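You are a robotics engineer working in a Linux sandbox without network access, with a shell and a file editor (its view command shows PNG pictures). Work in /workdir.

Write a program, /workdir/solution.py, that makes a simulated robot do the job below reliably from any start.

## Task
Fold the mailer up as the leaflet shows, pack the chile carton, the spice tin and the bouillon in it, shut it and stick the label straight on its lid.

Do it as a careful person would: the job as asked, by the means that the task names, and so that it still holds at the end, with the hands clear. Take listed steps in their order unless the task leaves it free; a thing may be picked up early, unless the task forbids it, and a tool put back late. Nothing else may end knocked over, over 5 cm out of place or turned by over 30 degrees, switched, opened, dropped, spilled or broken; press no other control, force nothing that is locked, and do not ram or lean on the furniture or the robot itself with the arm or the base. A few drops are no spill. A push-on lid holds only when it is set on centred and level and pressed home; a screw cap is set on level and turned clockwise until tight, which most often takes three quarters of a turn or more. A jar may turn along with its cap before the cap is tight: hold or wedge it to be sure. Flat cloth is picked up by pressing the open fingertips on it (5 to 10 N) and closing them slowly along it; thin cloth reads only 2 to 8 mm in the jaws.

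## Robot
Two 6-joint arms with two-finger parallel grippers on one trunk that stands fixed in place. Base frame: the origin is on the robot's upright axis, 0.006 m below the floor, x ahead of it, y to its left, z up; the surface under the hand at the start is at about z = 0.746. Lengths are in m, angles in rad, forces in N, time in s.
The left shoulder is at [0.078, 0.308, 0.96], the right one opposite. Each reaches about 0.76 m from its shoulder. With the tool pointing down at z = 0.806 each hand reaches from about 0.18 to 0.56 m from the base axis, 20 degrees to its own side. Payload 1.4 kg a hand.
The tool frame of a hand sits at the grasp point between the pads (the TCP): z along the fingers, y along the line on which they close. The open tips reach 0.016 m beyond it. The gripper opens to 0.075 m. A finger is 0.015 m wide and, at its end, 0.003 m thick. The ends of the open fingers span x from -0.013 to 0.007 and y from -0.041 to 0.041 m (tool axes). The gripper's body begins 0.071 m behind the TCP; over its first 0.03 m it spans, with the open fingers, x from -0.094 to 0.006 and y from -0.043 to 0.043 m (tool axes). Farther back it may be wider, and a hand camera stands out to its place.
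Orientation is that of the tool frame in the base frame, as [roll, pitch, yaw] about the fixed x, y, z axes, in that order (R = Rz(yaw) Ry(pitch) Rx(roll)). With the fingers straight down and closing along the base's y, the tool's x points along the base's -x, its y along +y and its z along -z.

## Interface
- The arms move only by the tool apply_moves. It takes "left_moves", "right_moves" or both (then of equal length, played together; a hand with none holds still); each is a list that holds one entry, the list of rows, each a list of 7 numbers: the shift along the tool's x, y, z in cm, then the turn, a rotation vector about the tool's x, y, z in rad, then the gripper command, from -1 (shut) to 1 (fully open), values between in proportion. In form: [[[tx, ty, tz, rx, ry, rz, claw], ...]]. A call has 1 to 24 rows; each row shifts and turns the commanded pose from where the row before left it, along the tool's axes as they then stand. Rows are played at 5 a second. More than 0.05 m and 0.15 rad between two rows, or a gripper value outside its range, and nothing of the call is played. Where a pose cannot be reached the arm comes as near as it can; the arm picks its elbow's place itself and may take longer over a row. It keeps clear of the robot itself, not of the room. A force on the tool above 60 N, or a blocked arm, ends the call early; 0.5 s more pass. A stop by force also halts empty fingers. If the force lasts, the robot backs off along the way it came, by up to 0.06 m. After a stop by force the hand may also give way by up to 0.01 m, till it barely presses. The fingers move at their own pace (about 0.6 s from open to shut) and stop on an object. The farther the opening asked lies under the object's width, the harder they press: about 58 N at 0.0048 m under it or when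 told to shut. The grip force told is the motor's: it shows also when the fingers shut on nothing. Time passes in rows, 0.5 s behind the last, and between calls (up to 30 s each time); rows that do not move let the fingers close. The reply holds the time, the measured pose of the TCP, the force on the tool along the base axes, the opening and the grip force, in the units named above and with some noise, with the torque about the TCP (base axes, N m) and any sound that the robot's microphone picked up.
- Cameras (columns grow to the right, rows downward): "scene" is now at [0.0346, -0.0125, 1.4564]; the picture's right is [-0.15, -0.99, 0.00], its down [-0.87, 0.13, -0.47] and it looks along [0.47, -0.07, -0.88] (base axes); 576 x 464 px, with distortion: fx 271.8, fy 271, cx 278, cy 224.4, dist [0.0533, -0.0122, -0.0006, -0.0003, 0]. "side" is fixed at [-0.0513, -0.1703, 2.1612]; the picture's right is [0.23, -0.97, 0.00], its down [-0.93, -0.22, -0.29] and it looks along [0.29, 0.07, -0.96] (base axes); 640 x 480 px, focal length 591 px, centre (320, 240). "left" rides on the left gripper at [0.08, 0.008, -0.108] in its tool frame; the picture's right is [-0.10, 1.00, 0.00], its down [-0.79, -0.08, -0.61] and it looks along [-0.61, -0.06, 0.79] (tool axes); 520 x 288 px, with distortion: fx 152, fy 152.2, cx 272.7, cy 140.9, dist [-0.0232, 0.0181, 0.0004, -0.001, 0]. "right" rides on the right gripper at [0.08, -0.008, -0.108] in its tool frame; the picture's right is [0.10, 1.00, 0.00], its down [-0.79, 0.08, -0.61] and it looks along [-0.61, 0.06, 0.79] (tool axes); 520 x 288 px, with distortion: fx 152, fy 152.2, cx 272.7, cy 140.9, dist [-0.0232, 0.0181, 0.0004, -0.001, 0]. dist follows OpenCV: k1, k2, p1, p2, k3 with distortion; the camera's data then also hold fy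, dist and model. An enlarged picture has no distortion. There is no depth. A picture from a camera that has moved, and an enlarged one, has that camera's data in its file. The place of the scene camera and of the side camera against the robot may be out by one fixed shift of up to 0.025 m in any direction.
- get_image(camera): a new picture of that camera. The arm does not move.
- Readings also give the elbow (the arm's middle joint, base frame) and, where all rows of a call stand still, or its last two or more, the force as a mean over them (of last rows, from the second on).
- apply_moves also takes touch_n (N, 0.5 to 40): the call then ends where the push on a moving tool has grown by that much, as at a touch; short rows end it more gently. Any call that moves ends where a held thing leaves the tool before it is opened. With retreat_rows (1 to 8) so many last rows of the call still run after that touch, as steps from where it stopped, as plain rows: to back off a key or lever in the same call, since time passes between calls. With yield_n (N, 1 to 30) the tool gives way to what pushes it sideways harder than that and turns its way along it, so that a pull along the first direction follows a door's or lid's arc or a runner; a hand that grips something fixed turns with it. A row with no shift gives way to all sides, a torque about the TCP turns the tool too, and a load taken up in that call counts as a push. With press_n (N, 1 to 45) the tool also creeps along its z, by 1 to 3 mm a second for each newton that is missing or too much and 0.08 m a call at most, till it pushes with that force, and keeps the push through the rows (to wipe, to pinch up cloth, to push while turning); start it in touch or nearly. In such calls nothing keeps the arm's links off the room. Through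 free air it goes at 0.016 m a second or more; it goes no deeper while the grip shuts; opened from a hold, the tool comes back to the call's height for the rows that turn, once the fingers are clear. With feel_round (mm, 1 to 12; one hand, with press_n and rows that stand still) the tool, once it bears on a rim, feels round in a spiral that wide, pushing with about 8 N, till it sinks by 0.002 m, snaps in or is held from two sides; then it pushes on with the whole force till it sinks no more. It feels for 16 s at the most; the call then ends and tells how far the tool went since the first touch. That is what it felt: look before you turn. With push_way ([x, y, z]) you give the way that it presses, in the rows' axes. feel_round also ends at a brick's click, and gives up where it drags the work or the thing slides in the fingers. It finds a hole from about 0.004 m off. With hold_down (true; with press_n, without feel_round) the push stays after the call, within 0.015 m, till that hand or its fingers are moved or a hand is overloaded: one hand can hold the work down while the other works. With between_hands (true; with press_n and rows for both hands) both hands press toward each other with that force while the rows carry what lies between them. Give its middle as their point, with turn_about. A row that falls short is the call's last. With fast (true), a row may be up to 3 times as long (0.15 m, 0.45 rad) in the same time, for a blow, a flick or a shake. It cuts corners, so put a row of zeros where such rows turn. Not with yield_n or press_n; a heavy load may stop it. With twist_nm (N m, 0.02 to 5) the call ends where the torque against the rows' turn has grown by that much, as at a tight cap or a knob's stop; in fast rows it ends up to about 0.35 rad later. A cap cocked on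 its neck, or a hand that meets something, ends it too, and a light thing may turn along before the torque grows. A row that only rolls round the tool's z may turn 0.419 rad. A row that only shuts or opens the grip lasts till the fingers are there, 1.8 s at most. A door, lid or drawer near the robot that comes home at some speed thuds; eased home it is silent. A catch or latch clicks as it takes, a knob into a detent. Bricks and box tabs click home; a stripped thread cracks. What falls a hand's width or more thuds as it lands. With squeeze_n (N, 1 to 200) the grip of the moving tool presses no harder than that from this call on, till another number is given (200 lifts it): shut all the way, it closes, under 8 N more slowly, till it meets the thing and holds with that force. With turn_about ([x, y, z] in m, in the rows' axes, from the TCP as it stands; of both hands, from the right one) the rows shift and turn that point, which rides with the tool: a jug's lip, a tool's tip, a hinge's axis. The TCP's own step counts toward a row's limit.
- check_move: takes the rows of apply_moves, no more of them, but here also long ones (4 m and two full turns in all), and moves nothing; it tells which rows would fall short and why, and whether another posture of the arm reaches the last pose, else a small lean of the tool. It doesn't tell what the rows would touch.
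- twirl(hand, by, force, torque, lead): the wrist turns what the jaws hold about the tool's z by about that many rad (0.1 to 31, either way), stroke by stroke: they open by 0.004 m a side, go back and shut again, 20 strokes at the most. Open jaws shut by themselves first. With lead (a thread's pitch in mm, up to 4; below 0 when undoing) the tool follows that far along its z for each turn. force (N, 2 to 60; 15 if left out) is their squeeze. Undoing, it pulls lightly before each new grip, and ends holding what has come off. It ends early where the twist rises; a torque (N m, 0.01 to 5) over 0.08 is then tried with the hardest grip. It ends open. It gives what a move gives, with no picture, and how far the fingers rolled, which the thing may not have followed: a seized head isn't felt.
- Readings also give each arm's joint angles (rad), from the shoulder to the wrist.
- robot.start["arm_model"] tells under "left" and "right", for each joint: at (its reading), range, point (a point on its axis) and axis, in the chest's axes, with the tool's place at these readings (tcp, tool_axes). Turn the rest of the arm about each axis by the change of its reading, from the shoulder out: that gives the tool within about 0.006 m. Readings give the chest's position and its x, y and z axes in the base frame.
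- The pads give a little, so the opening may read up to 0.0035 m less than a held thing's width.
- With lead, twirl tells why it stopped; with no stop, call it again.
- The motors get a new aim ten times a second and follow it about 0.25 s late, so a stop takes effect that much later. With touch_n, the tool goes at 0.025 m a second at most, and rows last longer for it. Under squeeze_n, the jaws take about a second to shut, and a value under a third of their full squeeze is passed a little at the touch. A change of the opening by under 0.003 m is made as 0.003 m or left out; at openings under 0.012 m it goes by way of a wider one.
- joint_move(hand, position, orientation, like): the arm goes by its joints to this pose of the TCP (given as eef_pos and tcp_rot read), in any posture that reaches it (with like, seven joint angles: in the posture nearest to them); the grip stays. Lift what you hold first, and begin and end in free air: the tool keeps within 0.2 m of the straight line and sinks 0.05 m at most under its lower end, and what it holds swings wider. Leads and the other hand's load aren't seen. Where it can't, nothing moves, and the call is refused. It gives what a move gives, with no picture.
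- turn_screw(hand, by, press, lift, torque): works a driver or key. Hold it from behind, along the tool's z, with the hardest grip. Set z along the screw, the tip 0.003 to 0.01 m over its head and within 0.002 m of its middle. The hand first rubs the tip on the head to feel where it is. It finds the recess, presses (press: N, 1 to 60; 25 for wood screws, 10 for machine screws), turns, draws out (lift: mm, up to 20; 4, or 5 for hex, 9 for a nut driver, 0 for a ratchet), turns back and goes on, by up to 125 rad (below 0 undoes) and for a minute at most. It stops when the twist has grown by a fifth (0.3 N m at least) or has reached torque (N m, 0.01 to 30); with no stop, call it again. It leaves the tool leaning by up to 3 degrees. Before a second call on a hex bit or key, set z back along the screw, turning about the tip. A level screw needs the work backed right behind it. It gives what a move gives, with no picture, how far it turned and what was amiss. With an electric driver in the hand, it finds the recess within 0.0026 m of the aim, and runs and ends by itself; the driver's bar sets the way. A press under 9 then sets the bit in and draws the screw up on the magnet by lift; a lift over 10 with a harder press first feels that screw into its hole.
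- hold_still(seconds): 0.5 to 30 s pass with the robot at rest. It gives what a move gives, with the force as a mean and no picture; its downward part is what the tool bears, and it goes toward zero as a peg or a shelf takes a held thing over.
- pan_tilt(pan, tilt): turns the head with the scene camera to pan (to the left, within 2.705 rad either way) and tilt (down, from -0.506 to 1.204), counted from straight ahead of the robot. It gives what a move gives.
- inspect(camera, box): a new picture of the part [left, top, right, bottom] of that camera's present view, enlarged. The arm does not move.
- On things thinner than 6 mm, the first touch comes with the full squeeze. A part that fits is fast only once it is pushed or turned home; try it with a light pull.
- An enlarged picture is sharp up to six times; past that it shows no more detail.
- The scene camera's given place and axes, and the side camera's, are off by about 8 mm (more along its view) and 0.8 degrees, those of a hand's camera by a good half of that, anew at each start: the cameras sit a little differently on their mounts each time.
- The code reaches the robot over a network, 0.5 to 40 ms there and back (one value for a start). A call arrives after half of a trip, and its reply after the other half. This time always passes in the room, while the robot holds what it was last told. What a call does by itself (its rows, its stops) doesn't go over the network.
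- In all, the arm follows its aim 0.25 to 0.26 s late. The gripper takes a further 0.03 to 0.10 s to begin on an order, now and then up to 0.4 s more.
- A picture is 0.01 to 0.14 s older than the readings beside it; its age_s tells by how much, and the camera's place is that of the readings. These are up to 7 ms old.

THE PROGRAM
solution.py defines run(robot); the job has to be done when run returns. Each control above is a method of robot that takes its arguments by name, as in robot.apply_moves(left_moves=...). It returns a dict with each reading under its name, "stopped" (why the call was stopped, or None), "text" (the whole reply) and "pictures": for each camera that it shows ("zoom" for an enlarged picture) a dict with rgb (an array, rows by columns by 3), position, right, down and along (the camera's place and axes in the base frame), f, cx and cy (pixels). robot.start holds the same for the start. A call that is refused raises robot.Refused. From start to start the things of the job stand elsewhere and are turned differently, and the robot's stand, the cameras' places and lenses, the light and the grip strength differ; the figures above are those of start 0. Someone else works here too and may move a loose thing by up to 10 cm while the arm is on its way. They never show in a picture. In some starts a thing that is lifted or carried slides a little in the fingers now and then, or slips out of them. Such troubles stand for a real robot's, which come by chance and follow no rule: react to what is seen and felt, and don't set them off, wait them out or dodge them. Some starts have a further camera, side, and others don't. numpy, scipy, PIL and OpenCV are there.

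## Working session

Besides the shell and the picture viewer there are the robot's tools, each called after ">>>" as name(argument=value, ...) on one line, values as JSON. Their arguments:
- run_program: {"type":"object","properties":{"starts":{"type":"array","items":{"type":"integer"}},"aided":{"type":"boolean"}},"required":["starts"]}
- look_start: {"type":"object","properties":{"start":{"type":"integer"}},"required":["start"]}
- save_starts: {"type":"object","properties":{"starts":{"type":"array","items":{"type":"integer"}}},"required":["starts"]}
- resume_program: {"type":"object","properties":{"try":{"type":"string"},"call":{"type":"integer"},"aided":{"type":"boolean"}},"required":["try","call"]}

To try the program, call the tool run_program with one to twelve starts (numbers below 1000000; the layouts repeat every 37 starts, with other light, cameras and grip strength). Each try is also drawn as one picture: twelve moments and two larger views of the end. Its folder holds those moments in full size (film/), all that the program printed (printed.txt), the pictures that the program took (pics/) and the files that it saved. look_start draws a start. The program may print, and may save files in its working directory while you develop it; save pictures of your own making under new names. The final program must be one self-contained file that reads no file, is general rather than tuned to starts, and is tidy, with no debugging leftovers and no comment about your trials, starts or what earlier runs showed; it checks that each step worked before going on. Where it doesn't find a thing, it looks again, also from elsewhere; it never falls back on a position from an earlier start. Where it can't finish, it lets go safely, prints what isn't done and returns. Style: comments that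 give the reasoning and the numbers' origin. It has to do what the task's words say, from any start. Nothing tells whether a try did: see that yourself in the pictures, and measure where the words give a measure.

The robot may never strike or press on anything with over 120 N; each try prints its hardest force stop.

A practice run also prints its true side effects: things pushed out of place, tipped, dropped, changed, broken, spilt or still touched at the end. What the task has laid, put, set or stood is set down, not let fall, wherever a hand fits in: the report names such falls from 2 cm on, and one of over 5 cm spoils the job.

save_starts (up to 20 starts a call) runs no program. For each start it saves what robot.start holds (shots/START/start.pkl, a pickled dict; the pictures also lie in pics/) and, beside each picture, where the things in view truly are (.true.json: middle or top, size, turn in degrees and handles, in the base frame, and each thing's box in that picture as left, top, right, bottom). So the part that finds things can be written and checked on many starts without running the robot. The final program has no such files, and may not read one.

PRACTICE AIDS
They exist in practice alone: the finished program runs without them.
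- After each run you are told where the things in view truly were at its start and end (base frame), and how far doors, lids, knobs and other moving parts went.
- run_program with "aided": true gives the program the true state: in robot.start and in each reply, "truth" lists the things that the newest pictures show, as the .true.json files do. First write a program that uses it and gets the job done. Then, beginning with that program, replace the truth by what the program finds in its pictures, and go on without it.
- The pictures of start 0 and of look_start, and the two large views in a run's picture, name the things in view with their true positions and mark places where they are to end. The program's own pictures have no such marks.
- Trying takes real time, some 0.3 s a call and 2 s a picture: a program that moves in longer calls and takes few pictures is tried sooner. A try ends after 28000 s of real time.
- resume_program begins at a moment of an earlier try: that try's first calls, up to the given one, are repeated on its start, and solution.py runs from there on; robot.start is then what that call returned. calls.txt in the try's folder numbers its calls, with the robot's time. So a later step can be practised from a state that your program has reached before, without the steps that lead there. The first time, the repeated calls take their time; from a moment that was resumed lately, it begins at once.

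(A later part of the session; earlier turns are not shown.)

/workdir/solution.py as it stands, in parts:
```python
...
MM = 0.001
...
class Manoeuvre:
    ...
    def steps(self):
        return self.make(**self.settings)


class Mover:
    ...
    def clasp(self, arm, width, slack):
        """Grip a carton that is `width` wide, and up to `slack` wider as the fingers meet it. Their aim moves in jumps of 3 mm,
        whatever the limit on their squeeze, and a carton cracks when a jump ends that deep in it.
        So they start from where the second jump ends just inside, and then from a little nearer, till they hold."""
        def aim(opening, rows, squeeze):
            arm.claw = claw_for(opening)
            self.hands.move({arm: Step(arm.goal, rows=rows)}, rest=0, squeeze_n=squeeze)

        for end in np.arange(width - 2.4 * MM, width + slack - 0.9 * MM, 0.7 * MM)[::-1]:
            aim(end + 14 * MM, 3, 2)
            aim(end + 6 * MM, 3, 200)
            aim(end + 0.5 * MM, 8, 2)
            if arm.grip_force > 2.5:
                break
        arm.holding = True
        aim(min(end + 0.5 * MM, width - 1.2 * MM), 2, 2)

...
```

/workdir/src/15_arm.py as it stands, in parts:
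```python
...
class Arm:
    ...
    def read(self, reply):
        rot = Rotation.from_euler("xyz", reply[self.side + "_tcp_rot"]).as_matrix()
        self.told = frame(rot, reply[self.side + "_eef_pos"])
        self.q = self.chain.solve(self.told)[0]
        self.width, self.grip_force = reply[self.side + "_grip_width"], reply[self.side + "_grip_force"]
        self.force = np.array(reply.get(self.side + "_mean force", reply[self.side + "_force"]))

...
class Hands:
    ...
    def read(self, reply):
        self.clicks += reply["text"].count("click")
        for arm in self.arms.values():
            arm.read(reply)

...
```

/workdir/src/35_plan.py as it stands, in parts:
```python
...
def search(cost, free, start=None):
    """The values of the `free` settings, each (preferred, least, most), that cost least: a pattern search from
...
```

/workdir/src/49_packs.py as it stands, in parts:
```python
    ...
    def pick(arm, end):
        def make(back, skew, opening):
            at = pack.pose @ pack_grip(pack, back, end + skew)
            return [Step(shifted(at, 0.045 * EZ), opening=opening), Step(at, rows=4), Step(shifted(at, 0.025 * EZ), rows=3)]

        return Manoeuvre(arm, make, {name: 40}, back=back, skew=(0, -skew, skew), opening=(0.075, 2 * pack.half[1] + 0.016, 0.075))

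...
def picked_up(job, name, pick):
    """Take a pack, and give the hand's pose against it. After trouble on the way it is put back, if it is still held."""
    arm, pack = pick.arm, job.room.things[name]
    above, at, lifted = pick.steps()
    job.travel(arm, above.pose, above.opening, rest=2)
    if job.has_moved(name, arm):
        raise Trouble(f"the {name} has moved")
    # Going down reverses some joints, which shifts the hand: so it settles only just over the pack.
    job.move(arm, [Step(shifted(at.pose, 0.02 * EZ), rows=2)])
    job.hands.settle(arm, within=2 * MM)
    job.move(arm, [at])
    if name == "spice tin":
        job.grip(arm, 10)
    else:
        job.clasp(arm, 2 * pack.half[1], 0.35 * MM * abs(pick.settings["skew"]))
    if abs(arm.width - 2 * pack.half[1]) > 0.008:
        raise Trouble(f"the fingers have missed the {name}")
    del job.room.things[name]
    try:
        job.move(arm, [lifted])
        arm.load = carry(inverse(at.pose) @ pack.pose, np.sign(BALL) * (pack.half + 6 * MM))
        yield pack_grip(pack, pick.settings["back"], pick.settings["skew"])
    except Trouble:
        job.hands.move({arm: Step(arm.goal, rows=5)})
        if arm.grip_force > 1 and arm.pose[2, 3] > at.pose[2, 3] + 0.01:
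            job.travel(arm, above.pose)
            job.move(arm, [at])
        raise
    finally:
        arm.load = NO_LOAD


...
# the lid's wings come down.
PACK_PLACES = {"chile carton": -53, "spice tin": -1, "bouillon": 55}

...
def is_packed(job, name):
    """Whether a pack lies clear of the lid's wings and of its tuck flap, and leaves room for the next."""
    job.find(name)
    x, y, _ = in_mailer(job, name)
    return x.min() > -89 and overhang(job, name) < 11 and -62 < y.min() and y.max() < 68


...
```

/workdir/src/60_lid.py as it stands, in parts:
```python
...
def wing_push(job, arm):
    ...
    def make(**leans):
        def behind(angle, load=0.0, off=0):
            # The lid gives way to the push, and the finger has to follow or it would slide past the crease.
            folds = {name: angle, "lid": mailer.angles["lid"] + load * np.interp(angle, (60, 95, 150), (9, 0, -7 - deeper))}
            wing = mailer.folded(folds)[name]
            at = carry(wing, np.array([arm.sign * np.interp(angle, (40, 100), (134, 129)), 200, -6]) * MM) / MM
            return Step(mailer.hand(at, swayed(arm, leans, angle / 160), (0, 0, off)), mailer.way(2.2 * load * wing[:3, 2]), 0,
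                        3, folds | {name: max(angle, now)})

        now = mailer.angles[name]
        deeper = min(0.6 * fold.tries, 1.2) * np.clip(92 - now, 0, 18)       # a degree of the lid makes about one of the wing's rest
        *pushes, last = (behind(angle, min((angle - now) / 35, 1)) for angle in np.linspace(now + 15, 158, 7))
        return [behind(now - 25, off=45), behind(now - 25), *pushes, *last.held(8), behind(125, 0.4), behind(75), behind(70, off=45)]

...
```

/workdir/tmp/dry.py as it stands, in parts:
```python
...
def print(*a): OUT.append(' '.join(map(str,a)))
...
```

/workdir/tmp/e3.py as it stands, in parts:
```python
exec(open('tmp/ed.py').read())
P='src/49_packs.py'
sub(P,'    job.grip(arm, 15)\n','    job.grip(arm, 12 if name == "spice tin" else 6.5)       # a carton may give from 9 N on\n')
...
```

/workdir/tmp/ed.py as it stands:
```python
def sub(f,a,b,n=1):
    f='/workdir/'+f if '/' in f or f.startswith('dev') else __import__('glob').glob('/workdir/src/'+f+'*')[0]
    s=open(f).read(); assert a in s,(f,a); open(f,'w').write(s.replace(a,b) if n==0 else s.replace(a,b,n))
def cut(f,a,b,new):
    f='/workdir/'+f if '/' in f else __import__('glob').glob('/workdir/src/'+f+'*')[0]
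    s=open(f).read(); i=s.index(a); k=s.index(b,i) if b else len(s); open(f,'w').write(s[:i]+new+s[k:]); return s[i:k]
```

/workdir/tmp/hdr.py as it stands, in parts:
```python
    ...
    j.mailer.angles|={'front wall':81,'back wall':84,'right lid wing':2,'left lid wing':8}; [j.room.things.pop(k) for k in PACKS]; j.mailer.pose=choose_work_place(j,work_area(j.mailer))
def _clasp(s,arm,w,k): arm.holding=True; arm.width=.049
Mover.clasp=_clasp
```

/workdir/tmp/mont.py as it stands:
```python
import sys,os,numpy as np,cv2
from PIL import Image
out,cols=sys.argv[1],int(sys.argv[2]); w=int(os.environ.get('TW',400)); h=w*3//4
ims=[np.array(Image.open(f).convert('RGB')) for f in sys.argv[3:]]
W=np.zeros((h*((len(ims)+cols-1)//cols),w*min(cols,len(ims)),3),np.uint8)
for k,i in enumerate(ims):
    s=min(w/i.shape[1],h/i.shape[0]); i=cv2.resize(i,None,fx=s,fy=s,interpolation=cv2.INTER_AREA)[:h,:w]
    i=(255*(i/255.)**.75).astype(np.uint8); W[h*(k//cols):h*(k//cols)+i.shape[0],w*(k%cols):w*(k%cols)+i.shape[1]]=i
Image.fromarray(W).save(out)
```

```bash
cd /workdir && ls runs/089_start100/pics/*.png | tail -22 | xargs -n1 basename | tr '\n' ' '; cd runs/089_start100/pics; python3 ../../../tmp/mont.py /workdir/tmp/m.png 3 $(ls *.png | tail -22 | head -3) 913_zoom.png 914_zoom.png 915_zoom.png
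```

```text
855_zoom.png 856_scene.png 857_zoom.png 858_zoom.png 861_zoom.png 862_zoom.png 863_zoom.png 865_zoom.png 866_zoom.png 913_zoom.png 914_zoom.png 915_zoom.png 921_zoom.png 922_zoom.png 923_zoom.png 929_zoom.png 930_zoom.png 931_zoom.png 937_zoom.png 938_zoom.png 939_zoom.png 940_zoom.png 
```

View /workdir/tmp/m.png

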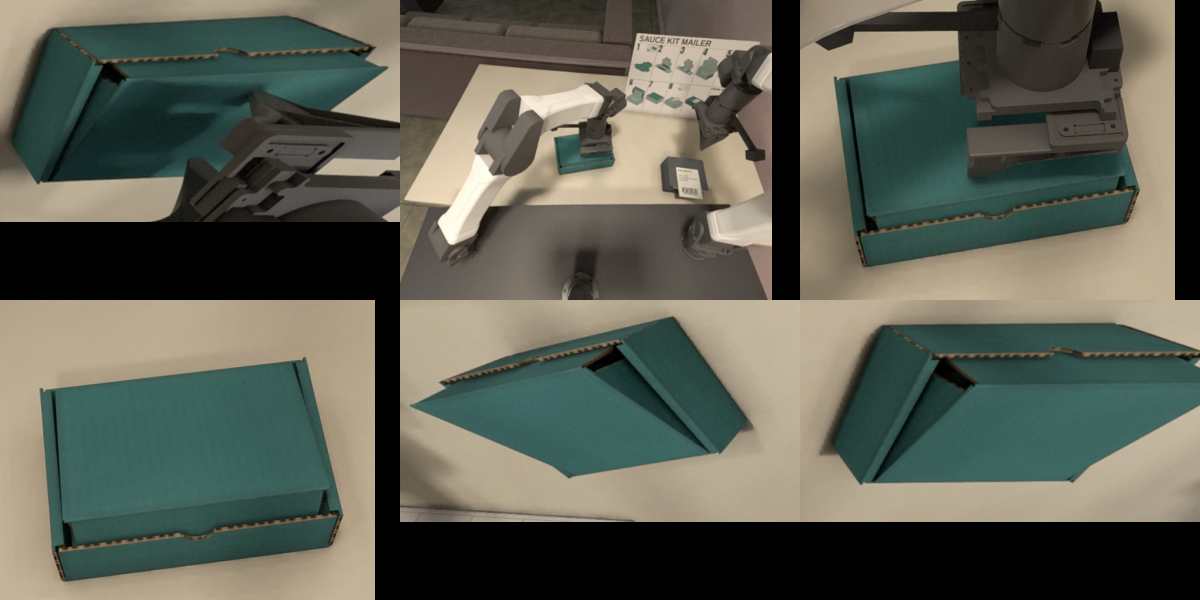

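```bash
cd /workdir && cat > tmp/wings.py <<'E'
import glob,re,sys,numpy as np
S={'CAR':(95,52),'TIN':(75,48),'BOU':(70,46)}
for d in sorted(glob.glob(f'runs/{sys.argv[1] if len(sys.argv)>1 else "08[3-9]"}_start*')):
    try: T=open(d+'/log.txt').read()
    except: continue
    if '== lid_flaps' not in T or '== packing' not in T: continue
    def ext(T):
        last=lambda k:[float(v) for v in re.findall(k+r'(-?\d+),(-?\d+),-?\d+/(-?\d+)',T)[-1]]
        m=last('MAI'); out=[]
        for k in S:
            p=last(k); a=np.radians(m[2]); x=(p[0]-m[0])*np.cos(a)+(p[1]-m[1])*np.sin(a); r=np.radians(p[2]-m[2])
            h=(abs(np.cos(r))*S[k][0]+abs(np.sin(r))*S[k][1])/2; out.append(f"{x-h:.0f}:{x+h:.0f}")
        return ' '.join(out)
    a=T.index('== packing'); b=T.index('== lid_flaps')
    seq=[]
    for l in T[a:b].split('\n'):
        m=re.match(r'\d+ play ([lr])(-?\d+),\d+,(\d+)',l)
        if m and abs(int(m[2]))>140 and int(m[3])>150:
            w=re.search(m[1].upper()+r'w(\d+)',l); seq.append(m[1]+(w[1] if w else '='))
        elif m and 'tuck' in l: seq.append('T')
    print(d[5:].replace('_start','/'),ext(T[:a]),'|',*seq,'|','ok' if 'labelling' in T else 'X', T.count('tuck in the flap'))
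E
python3 tmp/wings.py; grep -n "wing" src/25_blank.py | cut -c1-220
```

```text
083/0 -83:-29 -25:25 30:78 | l37 l89 T r37 r91 | ok 0
083/11 -84:-32 -30:21 36:82 | l37 l90 T T r37 r89 | ok 0
083/18 -79:-27 -19:29 30:78 | l37 l88 T r37 r92 | ok 0
083/22 -83:-27 -24:26 38:84 | r37 r91 T l37 l91 | ok 0
083/23 -84:-31 -20:30 28:78 | l36 l89 T r37 r89 | ok 0
083/3 -83:-30 -25:24 35:83 | l37 l91 T T r37 r88 | ok 0
083/5 -81:-28 -25:26 36:82 | l37 l90 T r36 r88 | ok 0
083/7 -83:-29 -30:20 32:80 | r37 r92 T l37 l90 | ok 0
083/8 -84:-30 -21:28 35:83 | l37 l92 T r37 r94 | ok 0
084/12 -88:-34 -28:22 33:79 | l85 l92 T r37 r75 r= r= r= r77 r82 | ok 0
084/19 -84:-30 -28:23 32:78 | l37 l88 T r36 r88 | ok 0
084/20 -90:-34 -28:22 33:79 | l37 l89 T r37 r89 | ok 0
084/24 -83:-30 -28:23 33:79 | r37 r90 T T l37 l96 | ok 0
084/26 -84:-32 -26:23 36:82 | l37 l90 T r37 r88 | ok 0
084/27 -84:-32 -24:24 35:83 | l37 l89 T r37 r92 | ok 0
084/33 -85:-31 -25:24 34:81 | l34 l92 T r37 r56 r= r96 | ok 0
084/35 -83:-31 -26:24 35:81 | r37 r88 T l37 l84 l91 | ok 0
084/9 -84:-32 -24:25 33:79 | l37 l91 T r37 r95 | ok 0
085/2 -81:-24 -27:23 35:83 | l37 l88 T r37 r57 r96 | X 1
085/24 -83:-28 -27:23 33:79 | r37 r90 T l37 l93 | ok 0
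085/26 -82:-28 -29:21 35:83 | l37 l91 T T r37 r89 | ok 0
085/28 -90:-35 -28:20 31:85 | l37 l94 T T r37 r90 | ok 0
085/29 -86:-34 -26:22 33:81 | l36 l91 T r38 r93 | ok 0
085/30 -84:-32 -25:25 33:81 | l37 l88 T T r37 r90 | ok 0
085/32 -87:-35 -28:20 32:81 | l37 l91 T r37 r88 | ok 0
085/33 -86:-32 -26:26 34:80 | l93 T r36 r87 r95 | ok 0
085/35 -87:-33 -26:23 36:83 | r37 r85 r95 T T l37 l76 l96 | ok 0
085/36 -84:-32 -25:25 34:80 | l37 l90 T T r38 r94 | ok 0
087/35 -84:-32 -24:27 36:82 | r37 r88 T l37 l82 l93 | ok 0
087/38 -84:-30 -28:21 35:81 | l37 l92 T r37 r92 | ok 0
087/39 -88:-32 -29:21 33:79 | l37 l90 T T r37 r93 | ok 0
087/4 -85:-31 -25:23 38:84 | l37 l89 T T r37 r92 | ok 0
087/50 -85:-33 -23:27 38:86 | r36 r90 T T l37 l93 | ok 0
087/54 -84:-32 -23:25 37:83 | l91 T r37 r86 r89 | ok 0
087/62 -88:-34 -28:21 34:80 | l37 l89 T r37 r96 | ok 0
087/63 -86:-30 -23:25 39:85 | l37 l96 T T r37 r86 r93 | ok 0
089/100 -89:-32 -24:26 38:85 | l37 l86 l97 T r37 r80 r= r= r= r= | X 1
089/25 -89:-35 -25:23 33:81 | l91 T r37 r93 | ok 0
089/40 -85:-31 -31:20 35:82 | r37 r90 T l37 l89 | ok 0
089/42 -82:-28 -21:29 37:85 | l37 l92 T T r37 r91 | ok 0
089/45 -84:-28 -21:29 36:84 | l37 l91 T r37 r90 | ok 0
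089/46 -81:-29 -22:27 40:86 | l37 l92 T r37 r91 | ok 0
089/47 -87:-33 -27:26 36:82 | l37 l90 T r37 r90 | ok 0
089/48 -86:-34 -24:26 37:84 | r36 r90 T l37 l92 | ok 0
```

```bash
cd /workdir && python3 - <<'E'
exec(open('tmp/ed.py').read())
sub('60','np.clip(92 - now, 0, 18)','np.clip(87 - now, 0, 16)')
sub('src/49_packs.py','return x.min() > -89 and','return np.abs(x).max() < 88 and')
sub('src/49_packs.py','"spice tin": -1,','"spice tin": 0,')
E
grep -h " clasp \| aim " runs/092_start*/log.txt | head -3; grep -h "picked_up" runs/092_start*/log.txt | grep " w" | awk '{print $6}' | tr '\n' ' '; echo; sed -n '/== sides/,$p' runs/089_start44/log.txt | grep -v "travel |\s*$\|look 0.9\|insist [lr]" | sed 's/ f[-0-9]*,[-0-9,]*//g;s/MAI[-0-9,\/]* //' | cut -c1-135 | tail -75
```

```text
w51.7/3 w51.7/3 w51.7/4 w51.5/2 w50.2/6 w50.2/5 w50.2/5 w47.7/12 w47.7/12 w51.5/4 w51.5/3 w51.5/3 w51.7/9 w51.7/7 w51.7/6 w47.7/12 w47.7/12 w51.7/10 w51.7/7 w51.7/6 w47.9/12 w47.9/12 w47.9/10 w47.9/10 w47.9/12 w47.9/12 
467 picked_up l-314,76,30 e2,0,0 w47.7/6 | TIN474,334,765/-25/0
plan l pack_lowering lean=0 | lid:11 tuck:7 (1s)
469 put_in travel | TIN382,20,814/-2/2
plan l pack_lowering lean=0 | lid:34 tuck:28 (1s)
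473 put_in l9,17,40 e-2,-4,-4 w47.7/6 | TIN398,15,768/-1/2
477 put_in l9,17,12 e-1,-1,0 w47.7/6 | TIN401,14,744/-2/1
478 put_in l0,17,11 e-1,1,0 w47.7/6 | TIN403,22,743/-2/1
479 put_in l0,17,7 e-1,1,4 w48.0/6 | TIN403,22,743/-2/0
480 put_in l0,17,7 e0,2,4 | CAR401,80,743/171/0 TIN404,22,743/-2/0
481 put_in l0,17,7 e0,2,4 |
482 put_in l0,17,98 e4,7,6 | CAR402,80,743/171/0 TIN404,23,743/-2/0
488 recheck spice tin None True 0.93 err 8,2,-1/1
489 recheck bouillon None True 0.95 err 2,2,1/0
491 recheck bouillon right None 0.92
492 picked_up r448,-42,25 e-2,-4,-4 |
494 picked_up r448,-42,5 e-1,-6,-2 |
495 picked_up r448,-42,5 e-1,-2,-2 w45.6/4 | BOU331,-422,739/-72/0
496 picked_up r448,-42,5 e-1,-2,-2 w45.6/3 |
497 picked_up r448,-42,30 e-1,-2,-1 w45.6/3 | BOU332,-422,766/-72/0
plan r pack_lowering lean=16 | lid:11 tuck:7 Rw:2 (1s)
!! 498 put_in stopped in row 15 (right hand): the held thing left the tool; the commanded pose is now the measured one
500 put_in r369,-64,158 e0,0,0 | BOU324,-340,739/-54/0
501 picked_up r369,-64,158 e0,0,0 |
503 picked_up r448,-42,5 e-1,-7,-2 |
>> While trying to pack the bouillon: stopped in row 15 (right hand): the held thing left the tool; the commanded pose is now the measu
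512 recheck bouillon None True 0.99 err 1,0,1/0
514 recheck bouillon right True 0.89 err 2,1,1/2
515 picked_up r367,-53,25 e0,-4,-2 |
518 picked_up r367,-53,5 e0,-5,-2 |
519 picked_up r367,-53,5 e-1,-3,-2 |
520 picked_up r367,-53,5 e-1,-3,-2 |
>> While trying to pack the bouillon: the fingers have missed the bouillon.
528 recheck bouillon None True 0.99 err 1,0,1/1
530 recheck bouillon right True 0.88 err 2,1,1/2
531 picked_up r367,-53,25 e1,-5,-3 |
535 picked_up r367,-53,5 e1,-4,-2 |
536 picked_up r367,-53,5 e1,-1,-2 w45.6/4 | BOU323,-341,739/-53/0
537 picked_up r367,-53,5 e1,-1,-2 w45.6/4 |
538 picked_up r367,-53,30 e1,-3,1 w45.6/4 | BOU322,-341,767/-53/0
plan r pack_lowering lean=16 | lid:11 tuck:6 Rw:2 (1s)
!! 539 put_in stopped in row 5 (right hand): the held thing left the tool; the commanded pose is now the measured one
541 put_in r340,-69,97 e1,0,-1 | BOU325,-332,739/-55/0
542 picked_up r340,-69,97 e1,0,-1 |
544 picked_up r367,-53,5 e0,-10,10 |
>> While trying to pack the bouillon: stopped in row 5 (right hand): the held thing left the tool; the commanded pose is now the measur
553 recheck bouillon None True 0.98 err 1,1,1/-0
555 recheck bouillon right True 0.91 err 1,1,1/0
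556 picked_up r360,-32,25 e1,-4,-3 |
558 picked_up r360,-32,5 e1,-5,-2 |
559 picked_up r360,-32,5 e0,-1,-2 w57.0/2 |
560 picked_up r360,-32,5 e0,-1,-2 w57.0/2 |
>> While trying to pack the bouillon: the fingers have missed the bouillon.
568 recheck bouillon None True 0.98 err 1,1,1/0
570 recheck bouillon right True 0.91 err 1,1,1/0
571 picked_up r360,-32,25 e0,-5,-2 |
575 picked_up r360,-32,5 e0,-7,-2 |
576 picked_up r360,-32,5 e0,-4,-2 w62.4/3 |
577 picked_up r360,-32,5 e0,-4,-2 w62.4/3 |
>> While trying to pack the bouillon: the fingers have missed the bouillon.
585 recheck bouillon None True 0.98 err 1,1,1/0
587 recheck bouillon right True 0.91 err 1,1,1/0
588 picked_up r360,-33,25 e1,-4,-2 |
591 picked_up r360,-33,5 e0,-6,-2 |
592 picked_up r360,-33,5 e0,-5,-2 w69.3/3 |
593 picked_up r360,-33,5 e0,-5,-2 w69.3/2 |
>> While trying to pack the bouillon: the fingers have missed the bouillon.
601 recheck bouillon None True 0.98 err 1,1,1/0
603 recheck bouillon right True 0.92 err 1,1,1/0
604 picked_up r360,-33,25 e1,-4,-5 |
606 picked_up r360,-33,5 e1,-6,-2 |
607 picked_up r360,-33,5 e0,-3,-2 w63.3/2 |
608 picked_up r360,-33,5 e0,-3,-2 w63.3/2 |
>> While trying to pack the bouillon: the fingers have missed the bouillon.
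616 recheck bouillon None True 0.98 err 1,1,1/0
FAIL Trouble('could not pack the bouillon') phases:2960 packing:1845 insist:1442
```

```bash
cd /workdir && grep -B14 -A3 "w51.7/\(9\|10\)" runs/092_start*/log.txt | grep -v recheck | sed 's/runs.092_start//;s/.log.txt//;s/ f[-0-9]*,[-0-9,]*//g;s/MAI[-0-9,\/]* //' | cut -c1-120; cut -c1-220 runs/090_start35/printed.txt | tail -12
```

```text
49-== getting_ready call 102 t123 cpu11
49-place 39,15,-82
49-112 picked_up l298,-138,25 e0,3,-2 |
49-116 picked_up l298,-138,5 e-1,1,0 |
49-117 picked_up l298,-138,5 e-1,0,0 |
49-118 picked_up l298,-138,5 e-1,0,0 |
49:119 picked_up l298,-138,5 e-1,-1,0 w51.7/9 | CAR328,494,740/-8/0
49-120 picked_up l298,-138,5 e-1,-1,0 w51.7/7 |
49-121 picked_up l298,-138,30 e0,1,-1 w51.7/6 | CAR327,493,766/-8/1
49-!! 122 set_aside stopped in row 6 (left hand): the held thing left the tool; the commanded pose is now the measured o
--
49-182 slide_blank l-50,-115,10 e0,-1,2 r-50,302,10 e0,4,-3 |
49-186 slide_blank l-50,-114,1 e1,0,8 r-50,302,1 e1,5,4 |
49-187 slide_blank l-50,-110,10 e0,-1,1 w40.3/2 r-50,297,10 e-1,-5,2 w40.5/3 | MAI442,188,735/134/1
49-189 slide_blank l143,-109,10 e1,4,-3 w40.0/2 r-144,180,10 e-1,-1,3 w40.3/2 | MAI364,254,733/-180/0
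49-190 slide_blank l151,-118,43 e-1,-2,-2 r-153,188,43 e3,5,-6 |
49-191 insist l-50,-122,73 e-4,-2,0 |
49-193 insist r-50,309,73 e-1,-1,-2 |
49-201 picked_up l48,-240,25 e2,2,-4 |
49-204 picked_up l48,-240,5 e0,0,1 |
49-205 picked_up l48,-240,5 e0,0,0 |
49-206 picked_up l48,-240,5 e0,0,0 |
49:207 picked_up l48,-240,5 e0,0,0 w51.7/10 | CAR314,491,740/6/0
49-208 picked_up l48,-240,5 e0,0,0 w51.7/7 |
49-209 picked_up l48,-240,30 e0,0,0 w51.7/6 | CAR315,492,766/6/0
49-210 set_aside travel | CAR281,592,764/51/1
A 2.4:52.4/0.1 3.2:42.9/0.1 3.9:31.0/0.0 4.7:18.9/0.0 5.4:6.8/0.0 6.2:0.0/30.8 6.9:0.0/30.8 7.7:0.0/30.4 8.4:0.0/30.6 9.2:0.0/30.7
B 59>60.3 58>57.2 57>57.2 56>57.2 55>54.3 54>54.3 52>51.3 50>51.3 47.5>47.3 44.4>44.2 41.2>41.4
C 1 52>50.4 51.5>50.4 51>51.5 50.5>48.4 50>48.4 49.5>47.3 49>47.3
C 2 52>51.5 51.5>51.5 51>50.6 50.5>48.4 50>48.4 49.5>48.4 49>48.4
D 54.1>50.4 55>49.5 56>49.5 57>51.5 57.2>50.6 58>49.5 59>49.5
```

```bash
cd /workdir && grep -c "held thing left" runs/08[3-9]_start*/printed.txt runs/092*/printed.txt | grep -v ":0" | sed 's/runs.//;s/_start/\//;s/.printed.txt//' | tr '\n' ' '; echo; grep -B3 -A2 "^!!.*\(set_aside\|put_in\|picked_up\).*held thing" runs/089_start49/log.txt runs/092_start49/log.txt | sed 's/runs.//;s/.log.txt//;s/ f[-0-9]*,[-0-9,]*//g;s/MAI[-0-9,\/]* //' | cut -c1-110;  grep -h -B3 "^!!.*\(set_aside\|put_in\|picked_up\).*held thing" runs/08[3-9]*/log.txt | grep -o "w[0-9.]*/[0-9]*\|stopped in row [0-9]*" | tr '\n' ' '; echo; ls runs | grep -c "08[3-9]"
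```

```text
083/11:1 085/2:1 085/26:1 087/25:2 087/35:2 087/39:3 087/43:4 087/50:4 087/62:6 087/70:1 089/100:1 089/40:1 089/42:1 089/44:3 089/46:1 092/49:1 
092_start49-119 picked_up l298,-138,5 e-1,-1,0 w51.7/9 | CAR328,494,740/-8/0
092_start49-120 picked_up l298,-138,5 e-1,-1,0 w51.7/7 |
092_start49-121 picked_up l298,-138,30 e0,1,-1 w51.7/6 | CAR327,493,766/-8/1
092_start49:!! 122 set_aside stopped in row 6 (left hand): the held thing left the tool; the commanded pose is
092_start49-124 set_aside l316,-122,29 e0,0,0 | CAR314,493,740/6/0
092_start49-125 picked_up l316,-122,29 e1,0,0 |
w47.7/14 w47.7/14 stopped in row 6 stopped in row 1 w45.8/5 w45.8/4 stopped in row 8 stopped in row 5 stopped in row 7 w49.9/5 w49.5/4 w48.8/4 stopped in row 7 stopped in row 6 stopped in row 7 stopped in row 6 w46.1/2 w45.8/4 w45.8/4 stopped in row 6 stopped in row 6 w47.7/10 w47.7/10 stopped in row 7 stopped in row 7 w47.4/4 stopped in row 4 stopped in row 6 stopped in row 7 w48.0/6 w47.7/11 stopped in row 5 stopped in row 5 stopped in row 6 stopped in row 6 stopped in row 6 stopped in row 7 stopped in row 7 stopped in row 7 w48.2/2 w47.9/12 stopped in row 5 w44.6/6 stopped in row 3 w51.5/6 stopped in row 16 w47.6/6 w47.6/6 stopped in row 5 w51.3/3 stopped in row 11 w45.6/3 w45.6/3 stopped in row 15 w45.6/4 w45.6/4 stopped in row 5 w45.7/5 w45.7/4 stopped in row 18 
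66
```

```bash
cd /workdir && python3 - <<'E'
exec(open('tmp/ed.py').read())
sub('45','''            if arm.grip_force > 2.5:
''','''            if arm.grip_force > 3 and arm.width < end + 2.5 * MM:
''')
P='src/49_packs.py'
sub(P,'''    arm, pack = pick.arm, job.room.things[name]
    above, at, lifted = pick.steps()
''','''    def is_held():
        return arm.grip_force > 1.2 and abs(arm.width - 2 * pack.half[1]) < 0.008

    arm, pack = pick.arm, job.room.things[name]
    above, at, lifted = pick.steps()
''')
sub(P,'''    if abs(arm.width - 2 * pack.half[1]) > 0.008:
''','''    if not is_held():
''')
sub(P,'if arm.grip_force > 1 and arm.pose','if is_held() and arm.pose')
E
sed -i 's/arm.holding=True; arm.width=.049/arm.holding=True; arm.width=.049; arm.grip_force=4/' tmp/hdr.py; cat exp/full.py; ./mk exp/full.py; python3 -m pyflakes solution.py 2>&1 | head -5; cat src/65_label.py
```

```text
@hook(None,'label_offset')
def _(old,j):
    r=old(j); say('label offset',None if r is None else ints(r*(1000,1000,1/DEG))); return r
def run(robot):
    phases(begin(robot), *STAGES.values())
@hook(None,'lid_flaps')
def _(old,j): old(j); checkpoint('lid_flaps')
python3.13: No module named pyflakes
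# ----------------------------------------------------------------- the label

LABEL_PLACE = (20, 1)       # its middle on the lid (mm), from the leaflet's view from above
LID_TOP = 65


def lid_frame(mailer):
    """The mailer's frame as the shut lid has it: the back wall may lean a little."""
    return mailer.pose @ mailer.folded()["lid"] @ inverse(mailer.folded({"back wall": 90, "lid": 90})["lid"])


def label_transfer(job, arm, camera):
    """Take the label by its overhang, peel it off, set its far edge on the lid, and swing the rest down about that.
    The hand comes from the label's front, or slanting from a side; `camera` tells on which side its camera is."""
    label = job.room.things["label feeder"].pose @ LABEL_ON_FEEDER

    def make(slant, bend, low, aside=0):
        def taking(share, opening, under=0, back=0):
            """Near the robot the hand cannot come level: then the lower finger bends the overhang up to meet the other.
            That finger may be some mm `under` the label's edge, and drawn `back`."""
            run, rise = polar(36, share * bend)
            edge = frame(turn(EX, -bend * DEG), np.array([0, -14 - run, rise]) * MM)
            return Step(label @ edge @ frame(pos=(0, -back * MM, opening / 2 - under * MM)) @ grip, None, opening, 3)

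        def laying(pitch, chord, up=0):
            run, rise = polar(86, chord)
            tip = np.array([LABEL_PLACE[0] + aside, LABEL_PLACE[1] + 54 - run, LID_TOP + rise + up]) * MM
            return Step(lid @ frame(turn(EX, -pitch * DEG), tip) @ frame(pos=-0.013 * EY) @ grip, rows=4)

        lid = lid_frame(job.mailer)
        grip = frame(turn(EZ, slant * DEG) @ pointing(EY, camera * EX), np.array([slant / 6, 13 - abs(slant) / 18, 0]) * MM)
        opened = laying(low, 7).pose @ inverse(grip) @ frame(pos=0.008 * EZ) @ grip
        under = np.interp(bend, (50, 75), (9, 6))
        return [taking(0, 0.056, under, 28), taking(0, 0.056, under, bend / 12), taking(0.5, 0.045), taking(0.9, 0.025), taking(1, 0),
                Step(shifted(taking(1, 0).pose, 0.11 * EZ), rows=12),
                laying(62, 70, 25), laying(62, 70), laying((62 + low) / 2, 50), laying(low, 28), laying(low, 7),
                Step(opened, opening=0.018, rows=3), Step(shifted(opened, job.mailer.way((0, -0.045, 0.01))), rows=5)]

    return Manoeuvre(arm, make, {"label feeder": 0, "lid": 10}, slant=(0, *sorted((-25 * camera, 80 * camera))), bend=(20, 10, 75), low=(32, 28, 62))


def label_pin(job, arm):
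    """Hold the laid label down, or it would come off with the finger that its glue has touched."""
    def make(x, out, back, spin):
        above, on = (Mailer(lid_frame(job.mailer)).hand((LABEL_PLACE[0] + arm.sign * x, LABEL_PLACE[1] + 36, LID_TOP + z),
                                                        leaning(arm, out, back, spin)) for z in (25, 1))
        return [Step(above, opening=0), Step(on, rows=4), Step(on, -9 * EZ, rows=3)]

    return Manoeuvre(arm, make, {"lid": 30}, x=(10, 0, 25), out=(40, 10, 65), back=(0, -20, 20), spin=(40, -60, 130))


def label_dabbing(job, arm):
    """Press the label on all along with both fingertips."""
    def make(back):
        steps = []
        for y in np.linspace(43, -43, 7):
            above, on = (Mailer(lid_frame(job.mailer)).hand((LABEL_PLACE[0], LABEL_PLACE[1] + y, LID_TOP + z), leaning(arm, 0, back)) for z in (9, 0))
            steps += [Step(above, rows=2), Step(on, rows=2), *Step(on, -10 * EZ, rows=3).held(0.8), Step(above, NO_PUSH, rows=3)]
        return [Step(shifted(steps[0].pose, 0.03 * EZ), opening=0.036), *steps]

    return Manoeuvre(arm, make, {"lid": 30}, back=(3, 0, 20))


def turn_box(job, pose):
    """Turn the shut box to a pose, between fingers at two opposite corners."""
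    mailer, paths = job.mailer, {}
    for arm in (job.left, job.right):
        end = -arm.sign * np.sign(place_of(inverse(mailer.pose) @ pose)[2])
        above, near, on = job.steps_for(stop_finger(job, arm, end, arm.sign * 65))
        job.reach(arm, above)
        turned = [blend(mailer.pose, pose, share) @ inverse(mailer.pose) for share in np.linspace(0, 1, 6)]
        paths[arm] = [near, *(Step(change @ on.pose, rows=3) for change in turned), Step(turned[-1] @ near.pose, rows=3)]
    job.look_if_still()
    job.move_both(paths)
    mailer.pose = pose


def plan_transfer(job):
    """The easiest transfer. If the wrist cannot roll far enough between feeder and lid, the box is first turned to suit."""
    things, feeder, pose, plans = job.room.things, job.room.things["label feeder"], job.mailer.pose, []
    things["label feeder"] = Block(feeder.pose, FEEDER_SIZE)        # for this plan the label is no obstacle
    for angle in (0, 18, -18, 32):
        if all(plan[0] > 5 + abs(angle) / 6 for plan in plans):
            job.mailer.pose = pose @ on_table(0, 0, angle * DEG)
            strain, transfer = job.easiest(label_transfer(job, arm, camera) for arm in (job.right, job.left) for camera in (1, -1))
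            plans.append((strain + abs(angle) / 6, angle, job.mailer.pose, transfer))
    things["label feeder"], job.mailer.pose = feeder, pose
    _, angle, pose, transfer = min(plans, key=lambda plan: plan[0])
    if angle:
        turn_box(job, pose)
        job.withdraw(job.left, job.right)
        job.look()
    return transfer


def shove_feeder(job, side):
    """Push one front corner of the feeder back by 20 mm, with the shut fingers beside the label."""
    def pushing(arm):
        def make(out, back, spin):
            return [Step(feeder.pose @ frame(leaning(arm, out, back, spin), np.array([50 * side, -y, z]) * MM), opening=0, rows=3)
                    for y, z in ((72, 80), (72, 24), (66, 24))]

        return Manoeuvre(arm, make, {"label feeder": 8}, out=(0, -40, 40), back=(0, -30, 30), spin=(0, -120, 120))

    feeder = job.room.things["label feeder"]
    manoeuvre, shift = job.easiest(pushing(arm) for arm in (job.left, job.right))[1], 0.025 * feeder.pose[:3, 1]
    arm, (above, near, on) = manoeuvre.arm, manoeuvre.steps()
    job.reach(arm, above)
    job.move(arm, [near, on], rest=0)
    push_along(job, arm, [Step(shifted(on.pose, share * shift), 2 * unit(shift), rows=2) for share in np.linspace(0.25, 1, 4)])
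    feeder.pose = shifted(feeder.pose, shift / 2)
    job.move(arm, [Step(shifted(step.pose, shift), NO_PUSH, rows=3) for step in (near, above)])


def free_the_label(job):
    """The hand needs room between the robot and one front corner of the label. If there is too little, nudge the feeder."""
    def gaps():
        job.find("label feeder")
        return PLATE.distance(carry(job.room.things["label feeder"].label().pose, grid_mm((-60, 60), (-50,))))

    insist(job, "push the feeder back", lambda: gaps().max() > 0.07, lambda: shove_feeder(job, (-1, 1)[gaps().argmax()]), tries=5)


def take_label(job):
    job.park(job.left, job.right)
    transfer = plan_transfer(job)
    arm, steps = transfer.arm, transfer.steps()
    job.travel(arm, steps[0].pose, steps[0].opening, rest=2)
    job.hands.settle(arm)
    if job.has_moved("label feeder", arm):
        raise Trouble("the feeder has moved")
    job.move(arm, steps[1:2])
    job.move(arm, steps[2:4])
    job.move(arm, steps[4:5], rest=5, squeeze_n=20)
    # The hand has not quite the label's middle, and its joints' friction will keep it some 3 mm outward over the lid.
    transfer.settings["aside"] = (arm.pose - arm.goal)[:3, 3] @ job.room.things["label feeder"].pose[:3, 0] / MM - 3 * arm.sign
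    job.move(arm, steps[5:6])
    return transfer


def lay_label(job, transfer):
    arm, other = transfer.arm, job.other(transfer.arm)
    job.reach(arm, transfer.steps()[6])
    if job.recheck("label feeder"):
        print("The label has stayed on the feeder.")
        return
    job.look()
    steps = transfer.steps()
    job.move(arm, steps[6:7])
    job.hands.settle(arm)
    job.move(arm, steps[7:11])
    above, *pinning = job.steps_for(label_pin(job, other), steps[10:])
    job.reach(other, above)
    job.steadying = other
    job.move(other, pinning)
    job.move(arm, steps[11:12])
    job.move(arm, steps[12:])
    job.park(arm)


def label_offset(job):
    """How far (m, m, rad) the label on the lid is from its place; None if there is none."""
    place = lid_frame(job.mailer) @ frame(pos=np.array([*LABEL_PLACE, LID_TOP]) * MM)
    lid = carry(lid_frame(job.mailer), grid_mm((-88, 88), (-60, 63), (LID_TOP,)))
    view = job.eyes.view(points=around(lid, 0.02))
    view.open *= view.paint([(lid, 1)])
    match, label = fit_shape(view, 1 - view.coloured("mailer"), place, LABEL_CORNERS)
    return place_of(inverse(place) @ label) if match > 0.7 else None


def labelling(job):
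    def attempt():
        nonlocal transfer
        if not transfer:        # after trouble on the way, the label is still in the hand
            free_the_label(job)
            transfer = take_label(job)
        lay_label(job, transfer)
        transfer = None

    transfer = None
    job.hiding.append(grid_mm((-60, 75), (-58, 58), (LID_TOP,)))
    insist(job, "lay the label on the lid", lambda: label_offset(job) is not None, attempt, tries=5)
    dabbing = job.easiest(label_dabbing(job, arm) for arm in (job.left, job.right))[1]
    insist(job, "press the label on", lambda: dabbing.performed, lambda: job.perform(dabbing), ["lid"])
    keep_shut(job)
    offset = label_offset(job)
    if offset is None or np.linalg.norm(offset[:2]) > 0.015 or abs(offset[2]) > 8 * DEG:
        raise Trouble("the label does not sit straight in its place")
```

>>> run_program(starts=[44,49,68,70,100,51,52,53,55,56,57,58], aided=true)

```text
start 44: the program ran to its end; ended at 1417 s after 739 calls; force stops 0; side effects: none; picture: runs/093_start44/film.png
truly, at the start (base frame, m): mailer middle [0.356, -0.106, 0.733], turned -80.0 degrees; chile carton middle [0.309, 0.293, 0.74], turned 145.0 degrees; mailer inside top [0.36, -0.106, 0.734], turned -80.0 degrees; spice tin middle [0.391, 0.2, 0.74], turned -5.0 degrees; bouillon middle [0.332, -0.421, 0.739], turned -73.0 degrees; label middle [0.453, -0.48, 0.806], turned -96.0 degrees; mailer right front ear middle [0.282, -0.251, 0.733], turned to -0.0 degrees (shut 90.0, open 0.0); mailer right wall top middle [0.385, -0.274, 0.733], turned to 0.0 degrees (shut 90.0, open 0.0); mailer right outer wall middle [0.379, -0.239, 0.733], turned to 0.0 degrees (shut 90.0, open 0.0); mailer right inner wall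 middle [0.39, -0.307, 0.733], turned to 0.0 degrees (shut 90.0, open 0.0); mailer left front ear middle [0.238, 0.005, 0.733], turned to -0.0 degrees (shut 90.0, open 0.0); mailer left outer wall middle [0.333, 0.027, 0.733], turned to 0.0 degrees (shut 90.0, open 0.0); mailer left wall top middle [0.327, 0.061, 0.733], turned to 0.0 degrees (shut 90.0, open 0.0); mailer left inner wall middle [0.321, 0.095, 0.733], turned to 0.0 degrees (shut 90.0, open 0.0); mailer right back ear middle [0.473, -0.218, 0.733], turned to 0.0 degrees (shut 90.0, open 0.0); mailer front wall middle [0.259, -0.123, 0.733], turned to 0.0 degrees (shut 90.0, open 0.0)
truly, at the end (base frame, m): mailer middle [0.395, -0.004, 0.733], turned -88.0 degrees; chile carton middle [0.4, 0.054, 0.743], turned -178.0 degrees; mailer inside top [0.399, -0.003, 0.734], turned -88.0 degrees; spice tin middle [0.405, -0.004, 0.743], turned 3.0 degrees; bouillon middle [0.4, -0.062, 0.742], turned 2.0 degrees; label middle [0.401, -0.022, 0.796], turned -88.0 degrees; label feeder middle [0.485, -0.483, 0.769], turned -96.0 degrees; mailer left wall top middle [0.391, 0.097, 0.797], turned to 80.1 degrees (shut 90.0, open 0.0); mailer right wall top middle [0.399, -0.104, 0.797], turned to 79.9 degrees (shut 90.0, open 0.0); mailer left front ear middle [0.354, 0.095, 0.764], turned to 89.6 degrees (shut 90.0, open 0.0); mailer right front ear middle [0.362, -0.105, 0.764], turned to 89.6 degrees (shut 90.0, open 0.0); mailer left outer wall middle [0.391, 0.1, 0.765], turned to 89.6 degrees (shut 90.0, open 0.0); mailer left inner wall middle [0.391, 0.093, 0.766], turned to 99.2 degrees (shut 90.0, open 0.0); mailer right outer wall middle [0.399, -0.107, 0.765], turned to 89.6 degrees (shut 90.0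, open 0.0); mailer left lid wing middle [0.391, 0.089, 0.77], turned to 89.1 degrees (shut 90.0, open 0.0); mailer right inner wall middle [0.399, -0.1, 0.766], turned to 99.3 degrees (shut 90.0, open 0.0)
truly, parts that move: mailer right front ear turns from 90 (shut) to 0 (open) degrees: -0 at the start, -23.4 to 161.3 on the way, 89.6 at the end; mailer right wall top turns from 90 (shut) to 0 (open) degrees: 0 at the start, 0 to 97.4 on the way, 79.9 at the end; mailer right outer wall turns from 90 (shut) to 0 (open) degrees: 0 at the start, -0.1 to 90.4 on the way, 89.6 at the end; mailer right inner wall turns from 90 (shut) to 0 (open) degrees: 0 at the start, 0 to 110.7 on the way, 99.3 at the end; mailer left front ear turns from 90 (shut) to 0 (open) degrees: -0 at the start, -23.4 to 164.3 on the way, 89.6 at the end; mailer left outer wall turns from 90 (shut) to 0 (open) degrees: 0 at the start, 0 to 90.4 on the way, 89.6 at the end; mailer left wall top turns from 90 (shut) to 0 (open) degrees: 0 at the start, 0 to 98.8 on the way, 80.1 at the end; mailer left inner wall turns from 90 (shut) to 0 (open) degrees: 0 at the start, 0 to 107.9 on the way, 99.2 at the end

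start 49: the program ran to its end; ended at 1888 s after 1143 calls; force stops 0; side effects: none; picture: runs/093_start49/film.png
truly, at the start (base frame, m): mailer middle [0.439, 0.187, 0.733], turned 134.0 degrees; chile carton middle [0.329, 0.496, 0.74], turned -8.0 degrees; mailer inside top [0.436, 0.184, 0.734], turned 134.0 degrees; spice tin middle [0.44, 0.47, 0.74], turned 109.0 degrees; bouillon middle [0.371, -0.165, 0.739], turned -34.0 degrees; label middle [0.51, -0.272, 0.806], turned -93.0 degrees; mailer tuck flap middle [0.234, -0.014, 0.733], turned to -0.0 degrees (shut 90.0, open 0.0); mailer lid middle [0.3, 0.051, 0.733], turned to 0.0 degrees (shut 90.0, open 0.0); mailer left lid wing middle [0.38, -0.033, 0.733], turned to 0.0 degrees (shut 90.0, open 0.0); mailer right inner wall middle [0.296, 0.333, 0.733], turned to 0.0 degrees (shut 90.0, open 0.0); mailer right wall top middle [0.32, 0.308, 0.733], turned to 0.0 degrees (shut 90.0, open 0.0); mailer right lid wing middle [0.218, 0.132, 0.733], turned to 0.0 degrees (shut 90.0, open 0.0); mailer right outer wall middle [0.345, 0.283, 0.733], turned to 0.0 degrees (shut 90.0, open 0.0); mailer right back ear middle [0.279, 0.212, 0.733], turned to 0.0 degrees (shut 90.0, open 0.0); mailer back wall middle [0.369, 0.118, 0.733], turned to -0.0 degrees (shut 90.0, open 0.0); mailer left back ear middle [0.461, 0.026, 0.733], turned to 0.0 degrees (shut 90.0, open 0.0)
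truly, at the end (base frame, m): mailer middle [0.38, 0.009, 0.733], turned -87.0 degrees; chile carton middle [0.384, 0.069, 0.743], turned 0.0 degrees; mailer inside top [0.384, 0.01, 0.734], turned -87.0 degrees; spice tin middle [0.374, 0.012, 0.743], turned -178.0 degrees; bouillon middle [0.381, -0.048, 0.742], turned -3.0 degrees; label middle [0.387, -0.01, 0.795], turned -87.0 degrees; label feeder middle [0.543, -0.274, 0.769], turned -93.0 degrees; mailer right wall top middle [0.385, -0.091, 0.796], turned to 86.7 degrees (shut 90.0, open 0.0); mailer left wall top middle [0.375, 0.109, 0.796], turned to 79.6 degrees (shut 90.0, open 0.0); mailer left front ear middle [0.338, 0.108, 0.763], turned to 89.6 degrees (shut 90.0, open 0.0); mailer right outer wall middle [0.385, -0.094, 0.764], turned to 89.6 degrees (shut 90.0, open 0.0); mailer left outer wall middle [0.375, 0.113, 0.764], turned to 89.7 degrees (shut 90.0, open 0.0); mailer right inner wall middle [0.385, -0.087, 0.765], turned to 92.7 degrees (shut 90.0, open 0.0); mailer left inner wall middle [0.375, 0.106, 0.766], turned to 99.7 degrees (shut 90.0, open 0.0); mailer right lid wing middle [0.384, -0.083, 0.77], turned to 89.1 degrees (shut 90.0, open 0.0); mailer left lid wing middle [0.375, 0.1, 0.77], turned to 91.9 degrees (shut 90.0, open 0.0)
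truly, parts that move: mailer tuck flap turns from 90 (shut) to 0 (open) degrees: -0 at the start, -0 to 128.9 on the way, 88.6 at the end; mailer lid turns from 90 (shut) to 0 (open) degrees: 0 at the start, -13.7 to 91 on the way, 91 at the end; mailer left lid wing turns from 90 (shut) to 0 (open) degrees: 0 at the start, 0 to 155.2 on the way, 91.9 at the end; mailer right inner wall turns from 90 (shut) to 0 (open) degrees: 0 at the start, 0 to 110.6 on the way, 92.7 at the end; mailer right wall top turns from 90 (shut) to 0 (open) degrees: 0 at the start, 0 to 98.2 on the way, 86.7 at the end; mailer right lid wing turns from 90 (shut) to 0 (open) degrees: 0 at the start, 0 to 146.4 on the way, 89.1 at the end; mailer right outer wall turns from 90 (shut) to 0 (open) degrees: 0 at the start, -0.1 to 90.6 on the way, 89.6 at the end; mailer right back ear turns from 90 (shut) to 0 (open) degrees: 0 at the start, -23.9 to 155.9 on the way, 89.6 at the end

start 68: the program ran to its end; ended at 1552 s after 789 calls; force stops 0; side effects: none; picture: runs/093_start68/film.png
truly, at the start (base frame, m): mailer middle [0.431, -0.006, 0.738], turned -78.0 degrees; chile carton middle [0.421, 0.431, 0.745], turned -58.0 degrees; mailer inside top [0.435, -0.005, 0.739], turned -78.0 degrees; spice tin middle [0.374, 0.313, 0.745], turned -20.0 degrees; bouillon middle [0.228, -0.37, 0.744], turned -90.0 degrees; label middle [0.389, -0.405, 0.811], turned -94.0 degrees; mailer left front ear middle [0.31, 0.102, 0.738], turned to -0.0 degrees (shut 90.0, open 0.0); mailer left outer wall middle [0.404, 0.126, 0.738], turned to 0.0 degrees (shut 90.0, open 0.0); mailer left wall top middle [0.397, 0.161, 0.738], turned to 0.0 degrees (shut 90.0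, open 0.0); mailer left inner wall middle [0.39, 0.194, 0.738], turned to 0.0 degrees (shut 90.0, open 0.0); mailer front wall middle [0.335, -0.025, 0.738], turned to 0.0 degrees (shut 90.0, open 0.0); mailer right front ear middle [0.362, -0.152, 0.738], turned to -0.0 degrees (shut 90.0, open 0.0); mailer left back ear middle [0.5, 0.141, 0.738], turned to 0.0 degrees (shut 90.0, open 0.0); mailer right outer wall middle [0.458, -0.138, 0.738], turned to 0.0 degrees (shut 90.0, open 0.0); mailer back wall middle [0.527, 0.014, 0.738], turned to -0.0 degrees (shut 90.0, open 0.0); mailer right wall top middle [0.465, -0.172, 0.738], turned to 0.0 degrees (shut 90.0, open 0.0)
truly, at the end (base frame, m): mailer middle [0.398, -0.008, 0.738], turned -87.0 degrees; chile carton middle [0.409, 0.045, 0.748], turned -180.0 degrees; mailer inside top [0.402, -0.008, 0.739], turned -87.0 degrees; spice tin middle [0.394, -0.01, 0.748], turned 2.0 degrees; bouillon middle [0.407, -0.069, 0.747], turned 3.0 degrees; label middle [0.405, -0.032, 0.801], turned -87.0 degrees; label feeder middle [0.422, -0.408, 0.774], turned -94.0 degrees; mailer left wall top middle [0.393, 0.092, 0.801], turned to 81.5 degrees (shut 90.0, open 0.0); mailer left front ear middle [0.356, 0.09, 0.769], turned to 89.6 degrees (shut 90.0, open 0.0); mailer left outer wall middle [0.393, 0.096, 0.77], turned to 89.6 degrees (shut 90.0, open 0.0); mailer left inner wall middle [0.393, 0.088, 0.771], turned to 97.7 degrees (shut 90.0, open 0.0); mailer right wall top middle [0.402, -0.108, 0.801], turned to 81.1 degrees (shut 90.0, open 0.0); mailer left lid wing middle [0.393, 0.084, 0.775], turned to 90.4 degrees (shut 90.0, open 0.0); mailer right front ear middle [0.365, -0.11, 0.769], turned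 to 89.6 degrees (shut 90.0, open 0.0); mailer left back ear middle [0.429, 0.094, 0.768], turned to 89.6 degrees (shut 90.0, open 0.0); mailer right outer wall middle [0.403, -0.111, 0.77], turned to 89.6 degrees (shut 90.0, open 0.0)
truly, parts that move: mailer left front ear turns from 90 (shut) to 0 (open) degrees: -0 at the start, -18.4 to 159.1 on the way, 89.6 at the end; mailer left outer wall turns from 90 (shut) to 0 (open) degrees: 0 at the start, -0.2 to 90.4 on the way, 89.6 at the end; mailer left wall top turns from 90 (shut) to 0 (open) degrees: 0 at the start, 0 to 98.3 on the way, 81.5 at the end; mailer left inner wall turns from 90 (shut) to 0 (open) degrees: 0 at the start, 0 to 109.3 on the way, 97.7 at the end; mailer front wall turns from 90 (shut) to 0 (open) degrees: 0 at the start, 0 to 143 on the way, 89.2 at the end; mailer right front ear turns from 90 (shut) to 0 (open) degrees: -0 at the start, -18.4 to 156.7 on the way, 89.6 at the end; mailer left back ear turns from 90 (shut) to 0 (open) degrees: 0 at the start, -21 to 155.5 on the way, 89.6 at the end; mailer right outer wall turns from 90 (shut) to 0 (open) degrees: 0 at the start, -0.1 to 90.4 on the way, 89.6 at the end

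start 70: the program ran to its end; ended at 1029 s after 559 calls; force stops 0; side effects: none; picture: runs/093_start70/film.png
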